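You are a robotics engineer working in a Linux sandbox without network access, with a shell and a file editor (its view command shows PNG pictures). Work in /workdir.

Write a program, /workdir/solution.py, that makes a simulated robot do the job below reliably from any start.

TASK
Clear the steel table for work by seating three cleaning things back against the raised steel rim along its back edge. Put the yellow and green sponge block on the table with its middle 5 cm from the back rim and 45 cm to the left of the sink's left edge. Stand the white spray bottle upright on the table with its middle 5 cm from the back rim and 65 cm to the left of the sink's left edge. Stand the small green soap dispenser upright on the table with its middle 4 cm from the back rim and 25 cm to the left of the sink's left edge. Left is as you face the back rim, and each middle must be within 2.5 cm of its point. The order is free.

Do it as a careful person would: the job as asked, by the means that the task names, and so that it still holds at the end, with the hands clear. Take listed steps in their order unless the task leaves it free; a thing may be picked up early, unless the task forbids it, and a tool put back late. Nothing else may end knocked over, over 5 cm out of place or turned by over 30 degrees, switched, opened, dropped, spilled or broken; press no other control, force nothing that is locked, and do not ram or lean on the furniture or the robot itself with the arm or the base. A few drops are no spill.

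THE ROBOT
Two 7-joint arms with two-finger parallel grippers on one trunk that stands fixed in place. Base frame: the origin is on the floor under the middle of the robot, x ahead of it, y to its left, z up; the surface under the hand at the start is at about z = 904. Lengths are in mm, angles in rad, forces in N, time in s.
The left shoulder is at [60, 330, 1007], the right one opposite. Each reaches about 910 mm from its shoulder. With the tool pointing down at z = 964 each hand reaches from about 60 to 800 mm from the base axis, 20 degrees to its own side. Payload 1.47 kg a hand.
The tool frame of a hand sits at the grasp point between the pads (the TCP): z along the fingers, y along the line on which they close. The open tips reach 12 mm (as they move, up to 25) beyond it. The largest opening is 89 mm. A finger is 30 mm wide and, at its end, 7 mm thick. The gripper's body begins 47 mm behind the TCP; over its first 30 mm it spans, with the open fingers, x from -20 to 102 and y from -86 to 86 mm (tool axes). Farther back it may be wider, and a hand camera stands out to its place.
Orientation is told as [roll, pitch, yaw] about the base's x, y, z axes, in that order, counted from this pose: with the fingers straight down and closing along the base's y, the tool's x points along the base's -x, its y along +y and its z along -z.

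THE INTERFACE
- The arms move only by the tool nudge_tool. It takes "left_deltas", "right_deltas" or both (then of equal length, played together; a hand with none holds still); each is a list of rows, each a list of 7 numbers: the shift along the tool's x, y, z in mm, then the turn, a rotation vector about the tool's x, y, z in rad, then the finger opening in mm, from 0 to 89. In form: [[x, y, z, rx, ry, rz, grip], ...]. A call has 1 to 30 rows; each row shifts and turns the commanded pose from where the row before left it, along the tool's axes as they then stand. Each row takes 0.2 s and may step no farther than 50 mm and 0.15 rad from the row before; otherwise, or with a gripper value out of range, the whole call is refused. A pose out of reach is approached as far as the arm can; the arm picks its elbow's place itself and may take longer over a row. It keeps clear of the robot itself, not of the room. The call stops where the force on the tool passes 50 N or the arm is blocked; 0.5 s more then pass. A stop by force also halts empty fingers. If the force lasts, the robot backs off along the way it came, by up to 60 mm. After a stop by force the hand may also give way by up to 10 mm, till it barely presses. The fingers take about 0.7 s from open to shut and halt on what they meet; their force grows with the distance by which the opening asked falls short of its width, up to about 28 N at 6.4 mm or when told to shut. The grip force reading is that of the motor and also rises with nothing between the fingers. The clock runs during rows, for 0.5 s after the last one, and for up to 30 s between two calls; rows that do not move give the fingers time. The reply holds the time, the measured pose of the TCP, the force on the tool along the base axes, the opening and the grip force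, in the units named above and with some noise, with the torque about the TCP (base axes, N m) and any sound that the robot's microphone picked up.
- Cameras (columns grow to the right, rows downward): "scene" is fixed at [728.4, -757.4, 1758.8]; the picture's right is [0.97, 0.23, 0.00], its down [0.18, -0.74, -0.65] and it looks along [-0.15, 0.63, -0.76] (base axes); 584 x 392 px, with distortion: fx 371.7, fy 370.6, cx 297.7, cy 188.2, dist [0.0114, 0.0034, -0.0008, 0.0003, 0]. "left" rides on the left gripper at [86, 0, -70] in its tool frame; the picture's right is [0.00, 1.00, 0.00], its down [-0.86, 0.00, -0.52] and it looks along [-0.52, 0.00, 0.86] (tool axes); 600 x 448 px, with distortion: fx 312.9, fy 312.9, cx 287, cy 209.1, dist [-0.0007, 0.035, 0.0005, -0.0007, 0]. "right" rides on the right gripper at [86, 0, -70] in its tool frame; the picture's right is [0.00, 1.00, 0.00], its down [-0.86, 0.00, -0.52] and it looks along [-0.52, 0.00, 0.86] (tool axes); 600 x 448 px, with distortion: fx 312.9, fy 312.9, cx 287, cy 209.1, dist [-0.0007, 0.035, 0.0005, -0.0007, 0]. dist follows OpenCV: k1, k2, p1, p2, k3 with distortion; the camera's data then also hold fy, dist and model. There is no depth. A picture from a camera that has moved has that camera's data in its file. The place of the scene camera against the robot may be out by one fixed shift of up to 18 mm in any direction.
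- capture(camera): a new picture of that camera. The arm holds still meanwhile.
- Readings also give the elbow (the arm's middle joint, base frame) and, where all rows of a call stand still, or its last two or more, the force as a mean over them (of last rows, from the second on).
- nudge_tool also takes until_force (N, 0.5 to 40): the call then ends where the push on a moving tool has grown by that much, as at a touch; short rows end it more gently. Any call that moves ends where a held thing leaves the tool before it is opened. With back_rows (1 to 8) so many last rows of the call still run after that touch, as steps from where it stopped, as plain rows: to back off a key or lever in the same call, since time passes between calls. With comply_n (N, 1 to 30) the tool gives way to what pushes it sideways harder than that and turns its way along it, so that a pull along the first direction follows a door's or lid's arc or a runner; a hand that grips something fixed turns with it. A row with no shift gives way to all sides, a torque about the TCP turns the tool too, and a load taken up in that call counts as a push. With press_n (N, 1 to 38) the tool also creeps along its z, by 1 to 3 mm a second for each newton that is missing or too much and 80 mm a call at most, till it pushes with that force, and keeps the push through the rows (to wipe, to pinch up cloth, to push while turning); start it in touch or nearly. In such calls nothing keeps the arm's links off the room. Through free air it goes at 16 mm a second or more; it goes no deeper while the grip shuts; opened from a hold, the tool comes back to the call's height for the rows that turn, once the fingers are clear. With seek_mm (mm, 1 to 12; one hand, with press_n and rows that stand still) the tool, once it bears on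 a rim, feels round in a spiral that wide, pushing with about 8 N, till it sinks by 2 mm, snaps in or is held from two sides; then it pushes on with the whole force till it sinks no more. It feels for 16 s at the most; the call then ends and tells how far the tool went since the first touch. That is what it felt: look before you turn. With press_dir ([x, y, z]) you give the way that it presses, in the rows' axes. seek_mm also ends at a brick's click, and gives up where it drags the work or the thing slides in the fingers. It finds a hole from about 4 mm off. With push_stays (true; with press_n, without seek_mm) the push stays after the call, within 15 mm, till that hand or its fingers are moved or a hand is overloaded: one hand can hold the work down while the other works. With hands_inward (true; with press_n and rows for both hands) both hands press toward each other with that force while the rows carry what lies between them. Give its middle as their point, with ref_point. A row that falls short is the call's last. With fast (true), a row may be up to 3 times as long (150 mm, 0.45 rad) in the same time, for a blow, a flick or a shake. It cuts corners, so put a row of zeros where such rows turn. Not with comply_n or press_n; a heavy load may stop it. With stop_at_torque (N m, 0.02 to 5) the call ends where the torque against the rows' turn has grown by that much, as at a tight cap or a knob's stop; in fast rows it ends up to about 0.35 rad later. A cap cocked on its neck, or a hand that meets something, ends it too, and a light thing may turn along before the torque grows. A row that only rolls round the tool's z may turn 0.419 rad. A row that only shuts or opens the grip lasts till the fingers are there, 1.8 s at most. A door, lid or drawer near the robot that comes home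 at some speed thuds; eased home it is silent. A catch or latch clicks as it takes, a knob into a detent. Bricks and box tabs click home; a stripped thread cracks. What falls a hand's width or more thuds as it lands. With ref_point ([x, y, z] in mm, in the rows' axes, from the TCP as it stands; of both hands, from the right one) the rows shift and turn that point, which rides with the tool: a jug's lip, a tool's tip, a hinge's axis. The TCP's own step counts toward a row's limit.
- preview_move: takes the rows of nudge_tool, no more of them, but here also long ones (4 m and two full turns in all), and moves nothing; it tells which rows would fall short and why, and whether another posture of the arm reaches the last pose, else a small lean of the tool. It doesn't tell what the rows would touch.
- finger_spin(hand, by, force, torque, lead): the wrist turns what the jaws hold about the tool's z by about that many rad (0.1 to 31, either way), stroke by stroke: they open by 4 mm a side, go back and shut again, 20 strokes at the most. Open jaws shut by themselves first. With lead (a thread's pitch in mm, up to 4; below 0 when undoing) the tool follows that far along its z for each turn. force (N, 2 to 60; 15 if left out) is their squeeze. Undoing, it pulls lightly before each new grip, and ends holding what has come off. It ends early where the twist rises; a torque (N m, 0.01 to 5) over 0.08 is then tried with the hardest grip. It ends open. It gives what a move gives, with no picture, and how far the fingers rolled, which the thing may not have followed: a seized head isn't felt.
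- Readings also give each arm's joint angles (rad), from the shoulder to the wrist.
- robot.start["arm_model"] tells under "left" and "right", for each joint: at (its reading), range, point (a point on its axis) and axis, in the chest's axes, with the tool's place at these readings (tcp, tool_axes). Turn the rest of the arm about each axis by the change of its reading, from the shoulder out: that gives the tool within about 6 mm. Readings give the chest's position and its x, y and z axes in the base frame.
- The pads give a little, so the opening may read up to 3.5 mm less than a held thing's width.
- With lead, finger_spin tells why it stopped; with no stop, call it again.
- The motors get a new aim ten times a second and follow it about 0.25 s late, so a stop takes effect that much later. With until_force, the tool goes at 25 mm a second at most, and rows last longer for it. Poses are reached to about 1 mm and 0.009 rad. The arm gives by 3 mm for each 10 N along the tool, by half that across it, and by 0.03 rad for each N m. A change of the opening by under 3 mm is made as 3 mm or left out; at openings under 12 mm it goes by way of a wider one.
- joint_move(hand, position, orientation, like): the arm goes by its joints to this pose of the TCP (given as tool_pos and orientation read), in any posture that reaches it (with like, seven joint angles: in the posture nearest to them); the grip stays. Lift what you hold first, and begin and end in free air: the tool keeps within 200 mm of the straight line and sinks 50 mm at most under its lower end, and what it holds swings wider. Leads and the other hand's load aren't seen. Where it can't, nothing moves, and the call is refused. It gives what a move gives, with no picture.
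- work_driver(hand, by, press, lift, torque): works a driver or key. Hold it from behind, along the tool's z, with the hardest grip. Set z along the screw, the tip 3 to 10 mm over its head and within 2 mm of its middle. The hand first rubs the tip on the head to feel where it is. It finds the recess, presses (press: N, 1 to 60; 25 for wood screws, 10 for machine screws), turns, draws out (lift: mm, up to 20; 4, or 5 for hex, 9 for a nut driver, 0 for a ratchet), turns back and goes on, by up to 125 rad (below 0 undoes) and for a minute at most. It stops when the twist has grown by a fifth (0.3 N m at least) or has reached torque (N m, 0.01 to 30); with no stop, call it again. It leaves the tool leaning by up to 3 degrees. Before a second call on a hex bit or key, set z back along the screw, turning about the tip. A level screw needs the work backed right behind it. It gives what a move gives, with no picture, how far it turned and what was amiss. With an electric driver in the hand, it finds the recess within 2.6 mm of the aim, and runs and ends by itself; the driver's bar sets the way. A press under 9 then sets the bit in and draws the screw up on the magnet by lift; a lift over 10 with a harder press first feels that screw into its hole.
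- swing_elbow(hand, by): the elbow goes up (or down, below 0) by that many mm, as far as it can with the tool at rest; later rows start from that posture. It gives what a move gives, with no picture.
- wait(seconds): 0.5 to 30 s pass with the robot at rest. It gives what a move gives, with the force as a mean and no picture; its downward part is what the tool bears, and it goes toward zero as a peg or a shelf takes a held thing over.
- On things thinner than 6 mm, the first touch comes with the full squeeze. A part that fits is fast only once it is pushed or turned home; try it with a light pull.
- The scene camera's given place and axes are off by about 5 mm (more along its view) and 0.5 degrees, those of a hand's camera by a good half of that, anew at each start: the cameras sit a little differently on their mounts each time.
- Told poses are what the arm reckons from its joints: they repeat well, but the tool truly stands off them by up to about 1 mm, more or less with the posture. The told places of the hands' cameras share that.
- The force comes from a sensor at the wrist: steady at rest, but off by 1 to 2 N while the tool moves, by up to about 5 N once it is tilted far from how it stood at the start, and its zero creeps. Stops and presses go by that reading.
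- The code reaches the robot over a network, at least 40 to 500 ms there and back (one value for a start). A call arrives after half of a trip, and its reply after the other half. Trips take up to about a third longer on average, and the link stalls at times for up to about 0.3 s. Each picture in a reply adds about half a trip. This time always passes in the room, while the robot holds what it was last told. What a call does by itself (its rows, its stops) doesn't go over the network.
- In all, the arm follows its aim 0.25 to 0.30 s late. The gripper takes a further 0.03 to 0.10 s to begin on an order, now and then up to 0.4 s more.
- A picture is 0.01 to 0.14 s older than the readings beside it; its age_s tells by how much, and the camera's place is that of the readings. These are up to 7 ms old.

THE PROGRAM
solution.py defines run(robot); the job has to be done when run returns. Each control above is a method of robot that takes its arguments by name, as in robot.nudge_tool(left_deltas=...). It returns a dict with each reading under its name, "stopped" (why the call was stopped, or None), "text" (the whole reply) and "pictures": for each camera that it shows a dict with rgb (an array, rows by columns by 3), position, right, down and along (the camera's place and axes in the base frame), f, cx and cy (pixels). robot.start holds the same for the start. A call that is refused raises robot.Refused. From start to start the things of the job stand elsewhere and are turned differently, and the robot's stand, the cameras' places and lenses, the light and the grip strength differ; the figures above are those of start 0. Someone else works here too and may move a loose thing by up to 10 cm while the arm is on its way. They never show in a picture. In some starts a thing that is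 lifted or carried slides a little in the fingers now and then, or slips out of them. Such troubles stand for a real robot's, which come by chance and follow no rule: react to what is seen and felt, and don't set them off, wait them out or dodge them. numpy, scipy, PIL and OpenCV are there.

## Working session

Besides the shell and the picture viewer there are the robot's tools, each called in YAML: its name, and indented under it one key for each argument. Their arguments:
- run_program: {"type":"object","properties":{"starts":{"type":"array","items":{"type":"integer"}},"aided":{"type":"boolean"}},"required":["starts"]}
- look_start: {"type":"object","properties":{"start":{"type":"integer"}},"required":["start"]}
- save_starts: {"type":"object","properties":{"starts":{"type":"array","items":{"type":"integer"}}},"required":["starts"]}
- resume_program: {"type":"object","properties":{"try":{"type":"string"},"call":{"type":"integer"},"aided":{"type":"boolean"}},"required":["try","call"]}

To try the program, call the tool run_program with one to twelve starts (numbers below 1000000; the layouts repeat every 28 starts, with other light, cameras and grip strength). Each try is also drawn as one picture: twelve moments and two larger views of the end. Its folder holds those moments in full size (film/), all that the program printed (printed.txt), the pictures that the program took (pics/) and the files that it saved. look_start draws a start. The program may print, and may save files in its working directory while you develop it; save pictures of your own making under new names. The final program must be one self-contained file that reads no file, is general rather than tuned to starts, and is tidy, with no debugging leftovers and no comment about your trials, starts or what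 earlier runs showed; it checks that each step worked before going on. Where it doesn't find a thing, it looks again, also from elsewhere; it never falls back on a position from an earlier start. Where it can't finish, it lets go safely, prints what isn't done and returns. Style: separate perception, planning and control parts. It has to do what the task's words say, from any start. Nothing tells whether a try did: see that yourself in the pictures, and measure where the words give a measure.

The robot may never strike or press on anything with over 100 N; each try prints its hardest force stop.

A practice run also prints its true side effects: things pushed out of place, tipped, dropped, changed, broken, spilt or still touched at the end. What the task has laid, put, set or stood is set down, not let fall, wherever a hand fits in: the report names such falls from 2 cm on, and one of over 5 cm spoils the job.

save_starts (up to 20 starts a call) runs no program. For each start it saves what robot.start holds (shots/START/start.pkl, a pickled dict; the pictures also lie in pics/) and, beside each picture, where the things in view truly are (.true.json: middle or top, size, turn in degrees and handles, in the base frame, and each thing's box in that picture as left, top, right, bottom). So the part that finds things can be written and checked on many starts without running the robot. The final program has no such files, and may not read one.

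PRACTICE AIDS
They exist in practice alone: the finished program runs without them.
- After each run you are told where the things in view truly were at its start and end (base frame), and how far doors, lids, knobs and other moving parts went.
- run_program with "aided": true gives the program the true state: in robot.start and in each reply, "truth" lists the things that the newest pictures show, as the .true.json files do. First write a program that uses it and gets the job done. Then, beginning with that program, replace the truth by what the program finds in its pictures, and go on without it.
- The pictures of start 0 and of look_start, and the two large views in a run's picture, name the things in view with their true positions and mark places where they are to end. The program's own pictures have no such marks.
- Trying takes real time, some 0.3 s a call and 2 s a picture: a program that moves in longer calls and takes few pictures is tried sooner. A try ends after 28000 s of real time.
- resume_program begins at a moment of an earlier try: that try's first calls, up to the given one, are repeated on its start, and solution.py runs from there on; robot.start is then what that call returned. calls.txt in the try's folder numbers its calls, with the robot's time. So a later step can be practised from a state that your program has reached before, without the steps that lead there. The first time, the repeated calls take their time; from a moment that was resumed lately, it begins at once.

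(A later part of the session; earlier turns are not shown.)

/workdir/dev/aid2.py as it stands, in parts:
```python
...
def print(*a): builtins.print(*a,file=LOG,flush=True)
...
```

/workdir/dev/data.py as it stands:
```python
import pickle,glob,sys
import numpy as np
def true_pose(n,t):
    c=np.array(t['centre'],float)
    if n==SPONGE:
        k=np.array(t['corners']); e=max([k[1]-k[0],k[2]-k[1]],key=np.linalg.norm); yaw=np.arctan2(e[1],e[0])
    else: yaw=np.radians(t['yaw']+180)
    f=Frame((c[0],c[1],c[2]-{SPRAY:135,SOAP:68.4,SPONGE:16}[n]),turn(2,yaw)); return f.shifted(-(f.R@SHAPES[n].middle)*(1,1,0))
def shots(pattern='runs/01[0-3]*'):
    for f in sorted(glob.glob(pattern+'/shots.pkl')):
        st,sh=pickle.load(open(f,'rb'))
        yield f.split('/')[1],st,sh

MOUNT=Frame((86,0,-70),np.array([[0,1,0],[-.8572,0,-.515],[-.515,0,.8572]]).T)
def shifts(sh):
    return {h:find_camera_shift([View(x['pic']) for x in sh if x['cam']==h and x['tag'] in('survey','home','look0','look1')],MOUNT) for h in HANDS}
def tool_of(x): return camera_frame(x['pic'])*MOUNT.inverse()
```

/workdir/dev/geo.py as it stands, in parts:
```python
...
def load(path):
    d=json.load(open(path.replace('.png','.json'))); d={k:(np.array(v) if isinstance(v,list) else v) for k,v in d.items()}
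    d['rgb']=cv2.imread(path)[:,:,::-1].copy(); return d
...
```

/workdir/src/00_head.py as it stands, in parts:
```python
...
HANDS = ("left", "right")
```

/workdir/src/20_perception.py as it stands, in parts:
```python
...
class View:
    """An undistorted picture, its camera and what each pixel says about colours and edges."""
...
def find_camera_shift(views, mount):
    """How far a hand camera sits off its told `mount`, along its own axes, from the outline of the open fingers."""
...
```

```bash
cd /workdir && ls runs | tail -40; cat runs/013_start*/log.txt 2>/dev/null | head -120; cat dev/tp2.py dev/tn.py dev/th.py
```

```text
011_start1
011_start3
011_start4
011_start5
011_start6
011_start7
011_start8
011_start9
012_start10
012_start11
012_start12
012_start13
012_start3
012_start4
012_start5
012_start6
012_start7
012_start8
013_start10
013_start14
013_start15
013_start16
013_start17
013_start18
013_start19
013_start20
013_start5
013_start8
014_start0
014_start12
014_start14
014_start18
014_start19
014_start2
014_start22
014_start23
014_start24
014_start3
014_start6
014_start8
    0.9 l [313.7, 66.2, 1248.3] F [-0.1, 0.0, 0.0] M [0.0, -0.01, 0.0] g 88.8 0.0 
    4.9 l [358.2, 185.4, 1333.7] F [-0.2, 0.0, -0.1] M [0.01, -0.04, 0.03] g 88.8 0.0 
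    8.7 l [400.6, 296.6, 1413.8] F [-0.2, 0.0, 0.0] M [0.0, -0.02, 0.03] g 88.8 0.1 
    9.9 l [399.8, 297.3, 1414.4] F [-0.3, 0.0, -0.1] M [0.01, -0.05, 0.04] g 88.8 0.0 
    10.8 r [320.0, -225.2, 1265.3] F [0.2, 0.1, 0.5] M [0.0, 0.04, 0.01] g 88.8 0.1 
    14.8 r [361.4, -262.4, 1341.8] F [0.4, -0.7, 0.4] M [0.09, 0.06, 0.03] g 88.8 0.2 
    18.6 r [400.3, -298.0, 1413.5] F [0.1, -0.2, -2.2] M [0.03, -0.23, 0.03] g 88.8 0.0 
    19.6 r [399.6, -296.7, 1414.1] F [0.2, -0.7, -2.0] M [0.06, -0.22, 0.08] g 88.8 0.0 
MOVE spray bottle left True [40.  0. 80.] [10.  0. 80.]
    22.5 l [540.3, 164.8, 1274.7] F [0.0, 0.3, 0.3] M [-0.08, 0.02, -0.02] g 66.0 0.0 ([404.0, 165.0, 1039.0], -90.0, 0)
    24.9 l [332.1, 102.0, 1243.8] F [0.1, 0.1, 0.0] M [-0.01, -0.02, 0.0] g 66.0 0.1 ([404.0, 165.0, 1039.0], -90.0, 0)
    26.7 l [331.5, 101.3, 1116.2] F [-0.2, 0.2, 0.1] M [-0.03, 0.0, -0.03] g 66.0 0.0 ([404.0, 165.0, 1039.0], -90.0, 0)
    29.1 l [365.2, 129.5, 1107.4] F [-0.1, 0.2, -0.1] M [-0.01, -0.03, -0.03] g 66.0 0.2 ([404.0, 165.0, 1039.0], -90.0, 0)
    31.4 l [395.5, 155.4, 1100.9] F [-0.1, 0.0, -0.1] M [-0.01, -0.03, 0.0] g 66.0 0.0 ([404.0, 165.0, 1039.0], -90.0, 0)
    33.5 l [395.8, 155.6, 1101.1] F [-1.0, 0.9, -0.2] M [0.04, 0.0, 0.03] g 32.3 27.4 ([405.0, 165.0, 1039.0], -90.0, 0)
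    36.2 l [395.8, 155.2, 1132.5] F [-0.1, 0.4, -7.9] M [-0.07, 0.07, -0.01] g 32.3 27.4 ([405.0, 165.0, 1070.0], -90.0, 0)
    38.3 l [456.2, 148.0, 1132.3] F [-0.1, 0.1, -8.0] M [-0.06, 0.06, -0.01] g 32.3 26.8 ([466.0, 156.0, 1070.0], -95.0, 0)
    40.5 l [517.5, 141.1, 1132.7] F [-0.2, -0.1, -8.1] M [-0.05, 0.03, 0.01] g 32.3 27.0 ([528.0, 149.0, 1071.0], -99.0, 0)
    42.5 l [577.6, 133.0, 1133.5] F [-0.4, -0.1, -8.0] M [-0.05, 0.06, 0.01] g 32.3 26.9 ([589.0, 140.0, 1071.0], -103.0, 1)
    44.6 l [638.6, 127.1, 1132.9] F [-0.2, 0.0, -7.8] M [-0.04, 0.07, 0.01] g 32.3 26.5 ([650.0, 133.0, 1071.0], -108.0, 1)
    46.6 l [699.5, 119.1, 1132.5] F [-0.2, 0.2, -8.1] M [-0.04, 0.06, -0.02] g 32.3 27.0 ([712.0, 125.0, 1071.0], -111.0, 0)
    48.6 l [760.7, 112.6, 1132.4] F [-0.4, -0.1, -7.8] M [-0.02, 0.09, 0.03] g 32.3 26.1 ([773.0, 116.0, 1070.0], -116.0, 1)
    50.8 l [820.6, 105.6, 1132.8] F [0.0, -0.4, -8.6] M [-0.02, 0.03, 0.06] g 32.3 27.1 ([833.0, 109.0, 1071.0], -120.0, 0)
    52.7 l [866.2, 106.0, 1133.8] F [-0.1, -0.1, -8.3] M [-0.02, 0.05, 0.02] g 32.3 26.9 ([879.0, 109.0, 1072.0], -120.0, 0)
    57.5 l [865.6, 104.5, 1116.0] F [-0.2, -0.1, -8.1] M [-0.02, 0.05, 0.03] g 32.3 26.1 ([878.0, 108.0, 1054.0], -120.0, 0)
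    61.6 l [865.7, 105.9, 1100.7] F [-0.6, -0.3, -3.5] M [0.07, -0.01, 0.03] g 32.3 27.0 ([878.0, 109.0, 1039.0], -120.0, 0) stopped in row 16 (left hand): the force on the tool changed by as much as was asked; the commanded pose now lies on the row's line, as far along as the tool got
lower stopped in row 16 (left hand): the force on the tool changed by as much as was asked; the commanded pose now lies on the row's line, as far along as the tool got
    64.5 l [865.6, 106.6, 1100.2] F [-0.2, -0.1, 0.0] M [-0.01, 0.0, 0.04] g 40.3 0.0 ([878.0, 109.0, 1039.0], -120.0, 0)
    65.3 l [865.4, 106.9, 1101.1] F [-0.4, 0.3, -0.1] M [0.01, -0.05, 0.0] g 40.3 0.0 ([878.0, 109.0, 1039.0], -120.0, 0)
    67.0 l [865.4, 106.0, 1101.1] F [-0.3, -0.1, -0.2] M [0.01, -0.04, 0.03] g 56.4 0.1 ([878.0, 109.0, 1039.0], -120.0, 0)
    70.2 l [783.9, 91.7, 1116.1] F [-0.3, -0.2, -0.2] M [0.01, -0.05, 0.06] g 56.4 0.1 ([878.0, 109.0, 1039.0], -120.0, 0)
PLACED spray bottle miss 2.2 planned [876.5 107.4 904. ] 59.99999999999999 is [876.5 106.4 904. ] 59.99999999999999
    72.2 l [782.3, 92.2, 1243.2] F [-0.3, -0.1, -0.2] M [0.0, -0.05, 0.03] g 56.4 0.0 ([878.0, 109.0, 1039.0], -120.0, 0)
    75.8 l [400.7, 296.6, 1413.0] F [0.1, -0.1, -0.1] M [0.0, 0.0, 0.03] g 56.4 0.1 ([878.0, 109.0, 1039.0], -120.0, 0)
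    77.4 l [400.6, 297.0, 1413.2] F [-0.2, -0.1, 0.1] M [0.0, -0.01, 0.04] g 88.8 0.1 ([878.0, 109.0, 1039.0], -120.0, 0)
    82.6 l [399.7, 296.9, 1414.1] F [-0.2, -0.1, 0.0] M [-0.01, -0.02, 0.05] g 88.8 0.1 ([878.0, 109.0, 1039.0], -120.0, 0)
MOVE soap dispenser right True [10.  0. 70.] [10.  0. 70.]
    87.1 r [746.5, -370.8, 1243.9] F [0.8, -1.1, -2.4] M [0.1, -0.28, 0.18] g 66.0 0.0 ([835.0, -356.0, 972.0], -90.0, 0)
    89.3 r [746.4, -372.4, 1063.6] F [0.7, -0.9, -2.7] M [0.11, -0.32, 0.16] g 66.0 0.0 ([835.0, -356.0, 972.0], -90.0, 0)
    91.6 r [787.7, -363.8, 1048.2] F [0.8, -0.7, -2.8] M [0.1, -0.33, 0.14] g 66.0 0.0 ([835.0, -356.0, 972.0], -90.0, 0)
    93.7 r [825.0, -358.1, 1034.5] F [0.5, -1.0, -2.7] M [0.11, -0.33, 0.18] g 66.0 0.0 ([835.0, -356.0, 972.0], -90.0, 0)
    95.8 r [825.2, -357.7, 1034.6] F [1.0, -1.3, -2.4] M [0.13, -0.28, 0.17] g 30.4 26.1 ([835.0, -356.0, 973.0], -90.0, 0)
    98.8 r [824.2, -357.9, 1067.0] F [0.9, -1.0, -5.2] M [0.09, -0.25, 0.17] g 30.4 26.5 ([834.0, -356.0, 1005.0], -90.0, 0)
    101.1 r [834.7, -291.4, 1066.0] F [1.0, -0.9, -5.2] M [0.13, -0.27, 0.15] g 30.4 26.9 ([845.0, -290.0, 1004.0], -90.0, 0)
    102.9 r [879.9, -292.7, 1067.4] F [0.9, -1.1, -5.6] M [0.1, -0.3, 0.17] g 30.4 26.2 ([890.0, -291.0, 1005.0], -90.0, 0)
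    106.8 r [880.0, -292.4, 1049.2] F [0.9, -0.8, -5.0] M [0.08, -0.24, 0.16] g 30.4 27.0 ([890.0, -291.0, 987.0], -90.0, 0)
    110.8 r [880.2, -292.1, 1034.6] F [1.2, -0.9, -2.3] M [0.14, -0.28, 0.15] g 30.4 26.7 ([890.0, -290.0, 973.0], -90.0, 0) stopped in row 16 (right hand): the force on the tool changed by as much as was asked; the commanded pose now lies on the row's line, as far along as the tool got
lower stopped in row 16 (right hand): the force on the tool changed by as much as was asked; the commanded pose now lies on the row's line, as far along as the tool got
    112.4 r [880.1, -291.7, 1034.8] F [0.6, -0.7, -2.3] M [0.09, -0.28, 0.14] g 37.6 0.1 ([890.0, -291.0, 972.0], -90.0, 0)
    113.2 r [880.1, -291.7, 1034.8] F [0.7, -0.9, -2.3] M [0.1, -0.27, 0.16] g 37.6 0.0 ([890.0, -291.0, 972.0], -90.0, 0)
    114.9 r [880.1, -291.7, 1034.7] F [0.6, -0.9, -2.3] M [0.1, -0.28, 0.16] g 55.4 0.0 ([890.0, -291.0, 972.0], -90.0, 0)
    118.1 r [801.0, -305.5, 1063.6] F [0.9, -0.8, -2.5] M [0.1, -0.3, 0.15] g 55.4 0.0 ([890.0, -291.0, 972.0], -90.0, 0)
PLACED soap dispenser miss 1.0 planned [ 890. -290.  904.] 90.0 is [ 890. -291.  904.] 90.0
    120.6 r [801.5, -306.4, 1243.8] F [1.2, -0.8, -2.5] M [0.1, -0.26, 0.16] g 55.4 0.0 ([890.0, -291.0, 972.0], -90.0, 0)
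    124.3 r [399.4, -300.3, 1413.3] F [0.3, -0.3, -2.2] M [0.04, -0.21, 0.05] g 55.4 0.0 ([890.0, -291.0, 972.0], -90.0, 0)
    125.9 r [399.5, -300.3, 1413.5] F [0.5, -0.3, -2.1] M [0.04, -0.19, 0.04] g 88.8 0.2 ([890.0, -291.0, 972.0], -90.0, 0)
    127.2 r [399.5, -297.3, 1413.9] F [0.3, -0.4, -2.1] M [0.03, -0.2, 0.05] g 88.8 0.1 ([890.0, -291.0, 972.0], -90.0, 0)
MOVE sponge right True [90.  0. 56.] [ 0.  0. 56.]
    131.2 r [478.9, -157.0, 1245.3] F [1.1, -2.0, 0.7] M [0.11, 0.15, 0.16] g 88.8 0.1 ([478.0, -80.0, 920.0], None, None)
    133.8 r [477.9, -157.9, 980.0] F [1.2, -2.0, 0.5] M [0.12, 0.16, 0.18] g 88.8 0.0 ([478.0, -80.0, 920.0], None, None)
    136.1 r [478.2, -119.7, 954.8] F [0.9, -1.9, 0.5] M [0.11, 0.14, 0.13] g 88.8 0.1 ([478.0, -80.0, 920.0], None, None)
    138.4 r [477.9, -86.4, 933.3] F [1.1, -2.0, 0.5] M [0.12, 0.15, 0.15] g 88.8 0.0 ([478.0, -80.0, 920.0], None, None)
    140.7 r [478.1, -87.2, 934.9] F [1.1, -3.2, 3.7] M [0.1, 0.16, 0.17] g 45.5 8.0 ([478.0, -78.0, 920.0], None, None)
    143.4 r [477.8, -85.4, 962.9] F [1.0, -2.0, 0.4] M [0.11, 0.13, 0.13] g 45.2 6.3 ([478.0, -76.0, 946.0], None, None)
    145.7 r [547.2, -87.3, 965.3] F [0.7, -2.0, -0.2] M [0.19, 0.11, 0.19] g 45.2 6.8 ([550.0, -78.0, 948.0], None, None)
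    147.9 r [616.7, -88.3, 965.6] F [0.8, -1.9, -0.8] M [0.24, 0.06, 0.23] g 45.2 6.4 ([622.0, -80.0, 948.0], None, None)
    150.2 r [685.7, -88.4, 964.4] F [0.5, -1.2, -1.3] M [0.21, -0.04, 0.19] g 45.2 6.8 ([693.0, -83.0, 947.0], None, None)
    152.4 r [755.7, -89.7, 964.7] F [0.7, -0.9, -1.7] M [0.13, -0.12, 0.15] g 45.2 6.4 ([765.0, -87.0, 947.0], None, None)
    154.6 r [824.9, -89.1, 965.5] F [0.6, -0.4, -2.3] M [0.04, -0.22, 0.06] g 45.2 6.1 ([834.0, -89.0, 948.0], None, None)
    156.4 r [868.9, -90.6, 964.9] F [0.8, -0.3, -2.3] M [0.03, -0.23, 0.07] g 45.2 6.0 ([879.0, -90.0, 947.0], None, None)
SLID sponge [ 0.9  0.5 -3. ] [-2.  -0.5  2.4] None
    160.4 r [869.0, -90.8, 946.3] F [0.5, -0.5, -2.3] M [0.04, -0.22, 0.08] g 45.2 6.4 ([879.0, -90.0, 929.0], None, None)
    163.7 r [869.1, -90.2, 936.4] F [0.7, -0.5, -0.1] M [0.05, -0.21, 0.08] g 45.5 6.7 ([879.0, -90.0, 921.0], None, None) stopped in row 13 (right hand): the force on the tool changed by as much as was asked; the commanded pose now lies on the row's line, as far along as the tool got
lower stopped in row 13 (right hand): the force on the tool changed by as much as was asked; the commanded pose now lies on the row's line, as far along as the tool got
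    165.9 r [868.8, -90.3, 935.9] F [0.6, -0.3, -2.3] M [0.02, -0.23, 0.06] g 71.9 0.0 ([875.0, -90.0, 920.0], None, None)
    169.1 r [799.0, -90.5, 983.8] F [0.3, -0.3, -2.1] M [0.03, -0.22, 0.05] g 71.9 0.0 ([875.0, -90.0, 920.0], None, None)
PLACED sponge miss 5.0 planned [876. -90. 904.] 0.0 is [875. -90. 904.] 179.3634064240365
    171.8 r [797.9, -90.2, 1243.6] F [0.1, -0.2, -2.2] M [0.03, -0.26, 0.03] g 71.9 0.0 ([875.0, -90.0, 920.0], None, None)
    175.7 r [399.6, -296.6, 1413.8] F [0.0, -0.5, -1.8] M [0.06, -0.19, 0.08] g 71.9 0.0 ([875.0, -90.0, 920.0], None, None)
    177.1 r [400.5, -296.8, 1413.4] F [0.2, -0.5, -1.7] M [0.05, -0.17, 0.07] g 88.8 0.0 ([875.0, -90.0, 920.0], None, None)
    182.1 r [400.1, -297.1, 1413.4] F [0.3, -0.5, -2.0] M [0.05, -0.19, 0.07] g 88.8 0.0 ([875.0, -90.0, 920.0], None, None)
    0.9 l [384.7, 435.2, 1251.3] F [0.1, 0.0, 0.1] M [0.0, 0.01, 0.0] g 88.9 0.0 
    5.0 l [392.5, 364.3, 1335.3] F [0.2, 0.1, 0.0] M [-0.02, 0.03, 0.01] g 88.9 0.0 
    9.0 l [400.3, 296.3, 1414.4] F [-0.2, -0.1, 0.1] M [0.02, -0.01, 0.0] g 88.9 0.0 
    10.1 l [400.4, 297.6, 1414.2] F [-0.3, -0.1, 0.0] M [0.03, -0.04, 0.01] g 88.9 0.0 
    11.4 r [319.3, -23.0, 1230.0] F [0.0, 0.0, 0.0] M [0.01, 0.01, -0.01] g 88.9 0.0 
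    15.6 r [360.8, -163.7, 1324.8] F [-0.6, 0.4, 0.7] M [-0.09, -0.09, -0.04] g 88.9 0.1 
    19.5 r [400.1, -297.4, 1415.3] F [-1.6, 1.6, -1.2] M [-0.16, -0.29, -0.18] g 88.9 0.0 
    20.5 r [399.6, -296.9, 1414.1] F [-1.5, 1.6, -1.0] M [-0.16, -0.27, -0.18] g 88.9 0.1 
MOVE spray bottle left True [130.   0.  70.] [-50.   0.  70.]
    27.9 l [360.8, 549.2, 1244.1] F [0.1, -0.4, 0.1] M [0.0, -0.01, -0.03] g 65.9 0.2 ([303.0, 621.0, 1039.0], -90.0, 0)
    29.9 l [360.6, 548.9, 1131.6] F [0.1, -0.2, 0.0] M [0.01, 0.01, 0.0] g 65.9 0.1 ([303.0, 621.0, 1039.0], -90.0, 0)
    32.5 l [333.8, 580.7, 1116.4] F [0.0, 0.0, 0.2] M [-0.03, -0.03, 0.0] g 65.9 0.1 ([303.0, 621.0, 1039.0], -90.0, 0)
    35.2 l [309.9, 609.9, 1102.2] F [0.2, -0.2, 0.0] M [0.0, 0.0, 0.01] g 65.9 0.1 ([303.0, 621.0, 1039.0], -90.0, 0)
    37.6 l [309.9, 609.8, 1102.2] F [0.2, -0.4, 0.0] M [0.0, 0.0, 0.0] g 32.4 27.3 ([303.0, 621.0, 1039.0], -90.0, 0)
    40.8 l [309.6, 610.1, 1135.2] F [0.1, -0.1, -7.8] M [-0.08, -0.08, -0.02] g 32.4 27.9 ([303.0, 621.0, 1072.0], -90.0, 0)
    43.3 l [337.2, 598.3, 1133.4] F [0.2, 0.0, -7.9] M [-0.11, -0.03, 0.03] g 32.4 27.7 ([336.0, 610.0, 1070.0], -115.0, 0)
    45.4 l [363.8, 583.9, 1135.3] F [-0.1, 0.0, -7.8] M [-0.1, 0.02, -0.01] g 32.4 27.7 ([368.0, 595.0, 1072.0], -142.0, 0)
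    47.5 l [391.3, 571.6, 1135.1] F [0.1, -0.1, -7.7] M [-0.09, 0.05, -0.01] g 32.4 27.6 ([400.0, 581.0, 1072.0], -167.0, 0)
    49.7 l [418.6, 558.7, 1135.4] F [0.1, 0.0, -7.7] M [-0.02, 0.08, -0.02] g 32.4 28.1 ([430.0, 563.0, 1072.0], 167.0, 0)
    51.9 l [445.5, 544.9, 1133.8] F [-0.1, 0.1, -7.5] M [0.03, 0.13, -0.03] g 32.4 27.6 ([458.0, 544.0, 1071.0], 142.0, 0)
    54.3 l [472.6, 532.9, 1135.1] F [-0.4, -0.1, -8.1] M [0.07, 0.07, 0.01] g 32.4 27.8 ([483.0, 526.0, 1072.0], 116.0, 0)
    56.4 l [500.4, 520.3, 1135.0] F [-0.2, -0.1, -8.0] M [0.1, 0.04, 0.0] g 32.4 28.3 ([507.0, 510.0, 1071.0], 90.0, 0)
    58.5 l [556.8, 495.4, 1134.4] F [-0.2, -0.3, -7.7] M [0.13, 0.05, 0.01] g 32.4 27.5 ([564.0, 484.0, 1071.0], 90.0, 0)
    60.6 l [614.2, 470.9, 1134.7] F [-0.1, 0.1, -7.7] M [0.12, 0.07, -0.03] g 32.4 27.5 ([621.0, 460.0, 1071.0], 90.0, 0)
    62.9 l [671.1, 445.6, 1134.8] F [-0.2, -0.3, -7.8] M [0.13, 0.05, 0.02] g 32.4 27.5 ([678.0, 435.0, 1070.0], 88.0, 0)
    65.8 l [728.1, 420.9, 1135.7] F [0.1, -0.1, -7.9] M [0.1, 0.06, -0.02] g 32.4 27.7 ([735.0, 410.0, 1071.0], 88.0, 1)
    67.7 l [773.2, 420.3, 1134.4] F [0.0, -0.3, -8.0] M [0.11, 0.04, 0.01] g 32.4 27.3 ([780.0, 410.0, 1070.0], 88.0, 0)
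    72.0 l [773.6, 421.1, 1116.9] F [-0.1, -0.6, -7.8] M [0.15, 0.05, 0.03] g 32.4 27.8 ([780.0, 410.0, 1053.0], 88.0, 0)
    75.8 l [772.9, 419.5, 1103.4] F [0.3, -0.8, -3.4] M [0.13, 0.02, 0.0] g 32.4 27.5 ([780.0, 409.0, 1039.0], 88.0, 0) stopped in row 15 (left hand): the force on the tool changed by as much as was asked; the commanded pose now lies on the row's line, as far along as the tool got
lower stopped in row 15 (left hand): the force on the tool changed by as much as was asked; the commanded pose now lies on the row's line, as far along as the tool got
    78.1 l [772.7, 419.7, 1103.5] F [-0.2, -0.1, 0.0] M [0.05, -0.01, 0.0] g 40.7 0.1 ([780.0, 408.0, 1039.0], 88.0, 0)
    79.0 l [773.9, 421.3, 1102.7] F [-0.1, -0.2, 0.1] M [0.06, -0.01, 0.01] g 40.7 0.1 ([780.0, 408.0, 1039.0], 88.0, 0)
    81.8 l [773.9, 421.3, 1102.8] F [-0.2, -0.4, 0.2] M [0.08, 0.0, 0.04] g 55.4 0.2 ([780.0, 408.0, 1039.0], 88.0, 0)
    85.1 l [723.0, 482.3, 1131.3] F [0.0, -0.4, 0.1] M [0.07, 0.0, 0.01] g 55.4 0.0 ([780.0, 408.0, 1039.0], 88.0, 0)
PLACED spray bottle miss 2.0 planned [780. 413. 904.] -90.00000000000001 is [780.1 411.  904. ] -91.99999999999999
    87.3 l [722.7, 481.2, 1244.2] F [-0.2, -0.3, 0.1] M [0.08, 0.0, 0.02] g 55.4 0.0 ([780.0, 408.0, 1039.0], 88.0, 0)
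    90.8 l [400.2, 296.8, 1412.6] F [0.3, 0.2, 0.0] M [0.02, 0.04, -0.01] g 55.4 0.1 ([780.0, 408.0, 1039.0], 88.0, 0)
    92.5 l [400.0, 296.5, 1413.0] F [-0.1, -0.3, 0.0] M [0.06, -0.01, 0.03] g 88.9 0.0 ([780.0, 408.0, 1039.0], 88.0, 0)
    94.4 l [400.0, 297.0, 1414.2] F [-0.4, -0.2, 0.3] M [0.03, -0.01, 0.01] g 88.9 0.0 ([780.0, 408.0, 1039.0], 88.0, 0)
exec(''.join(open(f'src/{n}.py').read() for n in ('00_head','10_shapes','20_perception'))); exec(open('dev/data.py').read())
import time
np.set_printoptions(precision=1,suppress=True,linewidth=200)
for name,st,sh in shots(sys.argv[1] if len(sys.argv)>1 else 'runs/014*'):
    sh=[x for x in sh if x['tag'] in ('home','look0','look1')]
    if not sh: continue
    truth=sh[-1]['truth']; T=truth['steel table top']['top']; O=np.array([T[0]+340,T[1]-470,904.]); C=shifts(sh)
    t0=time.time(); V=[View(x['pic'],C[x['cam']]) for x in sh]
    b=find_bench(V); t1=time.time()
    line='%-8s %s'%(name[4:],None if b is None else '%s %.1f'%((b.p-O)[:2],b.yaw/DEG)); th={}
    for n in (SPONGE,SOAP,SPRAY):
        P=true_pose(n,truth[n]); S=search(n,apart_from(V,th,n),b); k=1+(n==SPONGE); s=S[0]; th[n]=s.pose
        line+=' | %s %s %d f%.2f e%d'%(n[:3],(s.pose.p-P.p)[:2].round(),wrap((s.pose.yaw-P.yaw)*k)/DEG/k,s.fit,s.extent)+''.join(' (f%.2f e%d)'%(s.fit,s.extent) for s in sorted([s for s in S if np.linalg.norm(s.pose.p-P.p)>30 and s.extent>300],key=lambda s:-s.fit)[:1])
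    print(line.replace('array',''),'%.0f %.0f'%(t1-t0,time.time()-t1))
exec(''.join(open(f'src/{n}.py').read() for n in ('00_head','10_shapes','20_perception'))); exec(open('dev/data.py').read())
import time,collections
np.set_printoptions(precision=1,suppress=True,linewidth=200)
rng=np.random.default_rng(0); R=collections.defaultdict(list); t0=time.time(); cnt=0
for name,st,sh in shots('runs/01[023]*'):
    S=shifts(sh)
    for x in sh:
        tag=x['tag'].split(' ')[0]
        if tag not in('standoff','near','entry','placed'): continue
        n=x['tag'].split(' ',1)[1]; P=true_pose(n,x['truth'][n]); k=1+(n==SPONGE)
        g=on_table(*(P.p[:2]+rng.normal(0,4,2)),P.yaw+rng.normal(0,5)*DEG)
        for cal in ((1,) if len(sys.argv)>1 else (0,1)):
            v=View(x['pic'],S[x['cam']]*cal,2); s=fit_standing(n,[v],g,5); cnt+=1
            hd=np.arctan2(*v.camera.R[1::-1,0])+np.pi/2; e=turn(2,-hd)@(s.pose.p-P.p)
            if np.abs(e).max()>4 or s.match<0.5: print(name,x['tag'],e[:2],'theta',round(wrap(hd-P.yaw)/DEG),'%.2f %.2f %d'%(s.match,s.outline,s.pixels),'truth score',round(weigh(n,[v],P).score),round(s.score))
            R[n,tag,cal].append((*e[:2],wrap((s.pose.yaw-P.yaw)*k)/DEG/k,s.match*100,s.outline*100,s.pixels))
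for k in sorted(R):
    a=np.array(R[k]); print(k,len(a),'mean',a.mean(0)[:3],'sd',a.std(0)[:3],'max',np.abs(a).max(0)[:3],'min',a.min(0)[3:])
print((time.time()-t0)/cnt)
exec(''.join(open(f'src/{n}.py').read() for n in ('00_head','10_shapes','20_perception'))); exec(open('dev/data.py').read())
import time,collections
np.set_printoptions(precision=1,suppress=True,linewidth=200)
R=collections.defaultdict(list)
for name,st,sh in shots('runs/01[23]*'):
    S=shifts(sh)
    for x in sh:
        tag=x['tag'].split(' ')[0]
        if tag=='entry': n=x['tag'].split(' ',1)[1]; load=tool_of(x).inverse()*true_pose(n,x['truth'][n]); rel0=tool_of(x).inward(x['truth'][n]['centre'])
        if tag not in('gripped','lifted','slid','held'): continue
        n=x['tag'].split(' ',1)[1]; tool=tool_of(x); t=x['truth'][n]
        if tag=='gripped': load=tool.inverse()*true_pose(n,t); first=load; rel0=tool.inward(t['centre'])
        v=View(x['pic'],S[x['cam']],2); s=fit_held(n,v,tool,load); load=tool.inverse()*s.pose
        mid=SHAPES[n].middle.copy(); mid[2]={SPRAY:135,SOAP:68.4,SPONGE:16}[n]
        rel=tool.inward(t['centre']); e=load.outward(mid)-rel; tilt=np.degrees(np.arccos(min(1,s.pose.R[2,2])))
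        if np.linalg.norm(rel-rel0)>4 or np.abs(e).max()>4: print(name,'%-14s'%x['tag'][:14],'true shift',rel-rel0,'tilt',t.get('tilt'),'| err',e,'tilt %.1f'%tilt,'m%.2f o%.2f p%d'%(s.match,s.outline,s.pixels),'g',x['reading'][x['cam']+'_opening'])
        else: R[n].append((*e,tilt,s.match*100,s.outline*100))
for k in sorted(R):
    a=np.array(R[k]); print(k,len(a),'mean',a.mean(0),'sd',a.std(0),'max',np.abs(a).max(0)[:4],'min',a.min(0)[4:])
```

```bash
cd /workdir && grep -h -B3 -A2 -i "left the\|leaves\|slipped\|held thing" runs/01[0-3]*/log.txt runs/00*/log.txt runs/0*/printed.txt 2>/dev/null | cut -c1-330 | head -60; grep -h -o "stopped in row.*" runs/*/log.txt | sed 's/row [0-9]*//' | cut -c1-120 | sort | uniq -c; grep -h "SLID" runs/01[23]*/log.txt | head -40
```

```text
    28.5 l [676.9, 160.6, 1090.8] F [-0.1, 0.6, 0.2] M [0.0, 0.04, -0.12] g 66.0 0.0 ([722.0, 152.0, 1039.0], -90.0, 0)
    30.9 l [713.5, 151.7, 1081.7] F [-0.3, 0.7, 0.1] M [0.0, 0.01, -0.11] g 66.0 0.1 ([722.0, 152.0, 1039.0], -90.0, 0)
    32.7 l [713.3, 151.7, 1081.9] F [-0.3, 0.8, 0.1] M [0.0, 0.02, -0.13] g 52.0 0.1 ([722.0, 152.0, 1039.0], -90.0, 0)
    34.2 l [713.4, 151.5, 1094.8] F [0.0, 0.7, -0.2] M [-0.01, 0.03, -0.16] g 44.4 0.1 ([722.0, 152.0, 1039.0], -89.0, 0) stopped in row 5 (left hand): the held thing left the tool; the commanded pose is now the measured one
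--
    30.2 l [567.4, -65.7, 1090.0] F [3.0, 2.1, -1.0] M [-0.13, 0.06, -0.21] g 65.9 0.1 ([614.0, -50.0, 1039.0], -90.0, 0)
    32.5 l [605.2, -56.0, 1081.2] F [2.8, 2.0, -1.1] M [-0.12, 0.02, -0.19] g 65.9 0.0 ([614.0, -50.0, 1039.0], -90.0, 0)
    34.0 l [605.2, -55.8, 1081.3] F [2.8, 2.1, -1.2] M [-0.12, 0.01, -0.21] g 51.9 0.1 ([614.0, -50.0, 1039.0], -90.0, 0)
    35.2 l [605.4, -55.3, 1093.1] F [2.7, 2.1, -1.2] M [-0.12, 0.01, -0.21] g 44.8 0.0 ([614.0, -50.0, 1039.0], -91.0, 0) stopped in row 4 (left hand): the held thing left the tool; the commanded pose is now the measured one
--
    28.6 r [610.9, 124.2, 1090.8] F [0.5, 0.2, -0.9] M [0.07, -0.11, 0.0] g 66.1 0.1 ([653.0, 151.0, 1039.0], -90.0, 0)
    30.9 r [645.9, 143.6, 1081.1] F [0.6, 0.2, -1.0] M [0.08, -0.12, 0.02] g 66.1 0.0 ([653.0, 151.0, 1039.0], -90.0, 0)
    32.5 r [645.8, 143.5, 1081.3] F [0.7, 0.2, -1.0] M [0.1, -0.12, 0.02] g 52.0 0.1 ([653.0, 151.0, 1039.0], -90.0, 0)
    33.9 r [645.7, 143.9, 1093.4] F [0.6, 0.0, -1.5] M [0.11, -0.16, 0.03] g 39.6 0.0 ([654.0, 151.0, 1039.0], -92.0, 0) stopped in row 5 (right hand): the held thing left the tool; the commanded pose is now the measured one
--
    32.5 l [500.0, 168.2, 1080.9] F [-1.2, 0.7, 0.3] M [-0.01, 0.01, -0.12] g 46.0 0.2 ([506.0, 177.0, 1039.0], -90.0, 0)
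    33.5 l [500.2, 166.9, 1085.1] F [-1.0, 0.4, 0.3] M [-0.06, 0.02, -0.18] g 46.0 0.0 ([506.0, 177.0, 1039.0], -90.0, 0)
    35.1 l [499.9, 167.8, 1085.3] F [-2.1, 0.8, 3.0] M [-0.06, -0.01, -0.12] g 40.7 17.0 ([507.0, 177.0, 1039.0], -90.0, 0)
    36.2 l [499.5, 167.1, 1092.6] F [-0.5, -0.3, -0.5] M [-0.08, 0.02, -0.17] g 34.9 4.9 ([507.0, 176.0, 1039.0], -94.0, 0) stopped in row 2 (left hand): the held thing left the tool; the commanded pose is now the measured one
Traceback (most recent call last):
--
                                                                      ~~~~~~~~^^^^^^^^^^^^^^
  File "solution.py", line 736, in follow
    raise Trouble(f"{hand} arm: {stopped}")
<run_path>.Trouble: left arm: stopped in row 2 (left hand): the held thing left the tool; the commanded pose is now the measured one
--
                                 ~~~~~~~~^^^^^^^^^^^^^^
  File "solution.py", line 736, in follow
    raise Trouble(f"{hand} arm: {stopped}")
<run_path>.Trouble: left arm: stopped in row 5 (left hand): the held thing left the tool; the commanded pose is now the measured one
--
                                 ~~~~~~~~^^^^^^^^^^^^^^
  File "solution.py", line 736, in follow
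    raise Trouble(f"{hand} arm: {stopped}")
<run_path>.Trouble: left arm: stopped in row 4 (left hand): the held thing left the tool; the commanded pose is now the measured one
--
                                 ~~~~~~~~^^^^^^^^^^^^^^
  File "solution.py", line 736, in follow
    raise Trouble(f"{hand} arm: {stopped}")
<run_path>.Trouble: right arm: stopped in row 5 (right hand): the held thing left the tool; the commanded pose is now the measured one
     52 stopped in  (left hand): the force on the tool changed by as much as was asked; the commanded pose now lies on the row's
      2 stopped in  (left hand): the held thing left the tool; the commanded pose is now the measured one
     60 stopped in  (right hand): the force on the tool changed by as much as was asked; the commanded pose now lies on the row'
      1 stopped in  (right hand): the held thing left the tool; the commanded pose is now the measured one
SLID sponge [ 0.9  0.5 -3. ] [-2.  -0.5  2.4] None
SLID sponge [ 0.5  0.3 -3.6] [-1.5 -0.6  3.2] None
SLID sponge [ 1.2  0.6 -3.6] [-2.3  0.6  3. ] None
SLID sponge [ 0.1  0.3 -3.1] [-2.1  0.1  2.3] None
SLID sponge [ 0.7 -0.5 -3.2] [-2.6  0.8  1.9] None
SLID spray bottle [ 0.4 -1.7 -4.8] [-5.  -0.1 -0.9] 0
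SLID soap dispenser [ 0.   0.2 -3.4] [-2.8 -0.2  1.8] 0
SLID sponge [-0.4  0.3 -4.4] [-1.8 -0.5  4. ] None
SLID sponge [ 0.1  0.4 -3.1] [-2.   0.1  2.4] None
SLID spray bottle [-0.2 -0.1 -7.3] [-7.3  0.   1.1] 0
SLID sponge [ 0.5 -0.4 -3.3] [-2.7 -0.4  2. ] None
SLID sponge [-0.7  0.5 -2.9] [-1.9 -0.8  2.3] None
```

```bash
cd /workdir && cat dev/tplan.py | head -50; python3 -c "
import pickle
s=pickle.load(open('shots/0/start.pkl','rb')); print(s.keys()); print(s['pictures']['left'].keys()); print(s['text'][:1500])"
```

```text
import sys,time,json,pickle
exec(''.join(open(f'src/{n}.py').read() for n in ('00_head','10_shapes','30_plan')))
np.set_printoptions(precision=2,suppress=True,linewidth=200)
def truth_world(s):
    d=pickle.load(open(f'shots/{s}/start.pkl','rb')); t={}
    for c in ['scene','left','right']:
        for x in json.load(open(f'shots/{s}/pics/000_{c}.true.json'))['things']: t[x['name']]=x
    arms={h:Arm(h,d) for h in HANDS}; w=World(arms)
    T=t['steel table top']['top']; w.bench=on_table(T[0]+340,T[1]-470)
    for n in SHAPES:
        c=t[n]['centre']; w.things[n]=on_table(c[0],c[1]-3*(n==SPRAY),np.pi/2)
    w.litter=[(T[0]+220,T[1]+410,37,30)]
    if 'red jar lid' in t: w.litter.append((*t['red jar lid']['centre'][:2],27,7))
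    w.postures={h:a.home_posture() for h,a in arms.items()}
    return w
def displace(w,seed):
    rng=np.random.default_rng(seed); n=list(SHAPES)[seed%3]
    while True:
        a=rng.uniform(0,2*np.pi); r=rng.uniform(50,100); P=w.things[n]
        Q=on_table(P.p[0]+r*np.cos(a),P.p[1]+r*np.sin(a),P.yaw+rng.uniform(-25,25)*DEG); b=w.bench.inward(Q.p)
        if -630<b[0]<-55 and b[1]>55 and Planner(w).is_free(n,Q): return w.with_thing(n,Q)
def solve(w,verbose=True,label=''):
    n=0; out=[]; T=time.time()
    while n<8:
        pending=[k for k in SHAPES if w.miss(k)>18]
        if not pending: break
        t0=time.time(); m=plan_move(w,pending); n+=1
        if m is None:
            out.append('FAIL %s'%[(k[:3],w.things[k].p[:2].round().tolist(),round(w.things[k].yaw/DEG)) for k in pending]); break
        w=w.with_thing(m.name,m.target); ms=w.miss(m.name)
        out.append('%s%s%s%s%s'%(m.name[:3],m.arm.hand[0].upper(),'*' if ms>18 else round(ms),'^' if m.carry[0][2]-m.seat[2]>40 else '','(c%.0f)'%m.grasp.cost if m.grasp.cost>2 else ''))
        if verbose: print('  ',m.name[:6],m.arm.hand[0],'seat',m.seat[:3].round(),np.degrees(m.seat[3:]).round(),'place',m.place[:3].round(),np.degrees(m.place[3:4]).round(),'yaw',round(np.degrees(m.target.yaw)),'via',len(m.reach),len(m.carry),'lift',round(m.carry[0][2]-m.seat[2]),'miss %.0f'%ms,'cost %.1f'%m.grasp.cost,'t %.1f'%(time.time()-t0))
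    print(label,*out,'%.0fs'%(time.time()-T),flush=True)
if __name__=='__main__':
    for a in sys.argv[1:]:
        s,*k=map(int,a.split(':')); w=truth_world(s)
        solve(displace(w,k[0]+3*s) if k else w,len(sys.argv)==2,a)
dict_keys(['stopped', 'text', 'clock', 'left_tool_pos', 'left_orientation', 'left_force', 'left_moment', 'left_opening', 'left_finger_force', 'left_joint angles', 'left_elbow', 'right_tool_pos', 'right_orientation', 'right_force', 'right_moment', 'right_opening', 'right_finger_force', 'right_joint angles', 'right_elbow', 'chest position', 'chest axes', 'pictures', 'arm_model'])
dict_keys(['position', 'right', 'down', 'along', 'f', 'cx', 'cy', 'fy', 'dist', 'model', 'age_s', 'rgb'])
clock: 0.0
left_tool_pos: [308.6, 85.4, 1260.6]
left_orientation: [0.0, 0.0, 0.0]
left_force: [0.0, 0.0, 0.0]
left_moment: [0.0, 0.0, 0.0]
left_opening: 88.8
left_finger_force: 0.0
left_joint angles: [0.691, -0.225, 0.065, 1.401, 0.016, 1.963, -2.381]
left_elbow: [47.0, 335.9, 1304.1]
right_tool_pos: [328.8, -211.7, 1273.7]
right_orientation: [0.002, -0.002, 0.0]
right_force: [0.0, 0.0, 0.0]
right_moment: [0.0, 0.0, 0.0]
right_opening: 88.8
right_finger_force: 0.1
right_joint angles: [1.311, -0.464, -0.506, 1.468, -0.25, 2.072, -2.416]
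right_elbow: [60.9, -424.0, 1290.1]
chest position: [-0.1, 0.0, 1006.9]
chest axes: [[1.0, -0.0002, 0.0], [0.0002, 1.0, 0.0], [0.0, 0.0, 1.0]]
```

```bash
cd /workdir && cat > /tmp/t.py <<'E'
exec(''.join(open(f'src/{n}.py').read() for n in ('00_head','10_shapes','20_perception'))); exec(open('dev/data.py').read())
np.set_printoptions(precision=1,suppress=True,linewidth=200)
for name,st,sh in shots('runs/014*'):
    line=name
    for h in HANDS:
        V=[View(x['pic']) for x in sh if x['cam']==h]; S=View(st['pictures'][h])
        a=find_camera_shift(V+[S],MOUNT)
        line+=' | %s %s %s'%(a,find_camera_shift([S,V[0]],MOUNT)-a,find_camera_shift(V,MOUNT)-a)
    print(line)
E
OMP_NUM_THREADS=1 python3 /tmp/t.py
```

```text
014_start0 | [-1.2 -1.8 -3.5] [0. 0. 0.] [ 0.   0.1 -0.2] | [-2.9 -0.1 -0.2] [ 0.1  0.1 -0.1] [0. 0. 0.]
014_start12 | [-2.   0.8 -2. ] [0. 0. 0.] [0. 0. 0.] | [-3.   1.8 -3.2] [0. 0. 0.] [0. 0. 0.]
014_start14 | [-1.2 -2.2  6.1] [0. 0. 0.] [0. 0. 0.] | [-1.5 -0.1  3.8] [0. 0. 0.] [ 0.   0.  -0.1]
014_start18 | [-3.   1.5  0. ] [0. 0. 0.] [0. 0. 0.] | [-1.9  2.2 -2.6] [0. 0. 0.] [0. 0. 0.]
014_start19 | [-2.4 -1.8  4.1] [0. 0. 0.] [0. 0. 0.] | [ 0.  -0.8 -0.8] [0. 0. 0.] [ 0.  -0.1  0.1]Traceback (most recent call last):
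  File "/tmp/t.py", line 8, in <module>
    line+=' | %s %s %s'%(a,find_camera_shift([S,V[0]],MOUNT)-a,find_camera_shift(V,MOUNT)-a)
                                                ~^^^
IndexError: list index out of range
```

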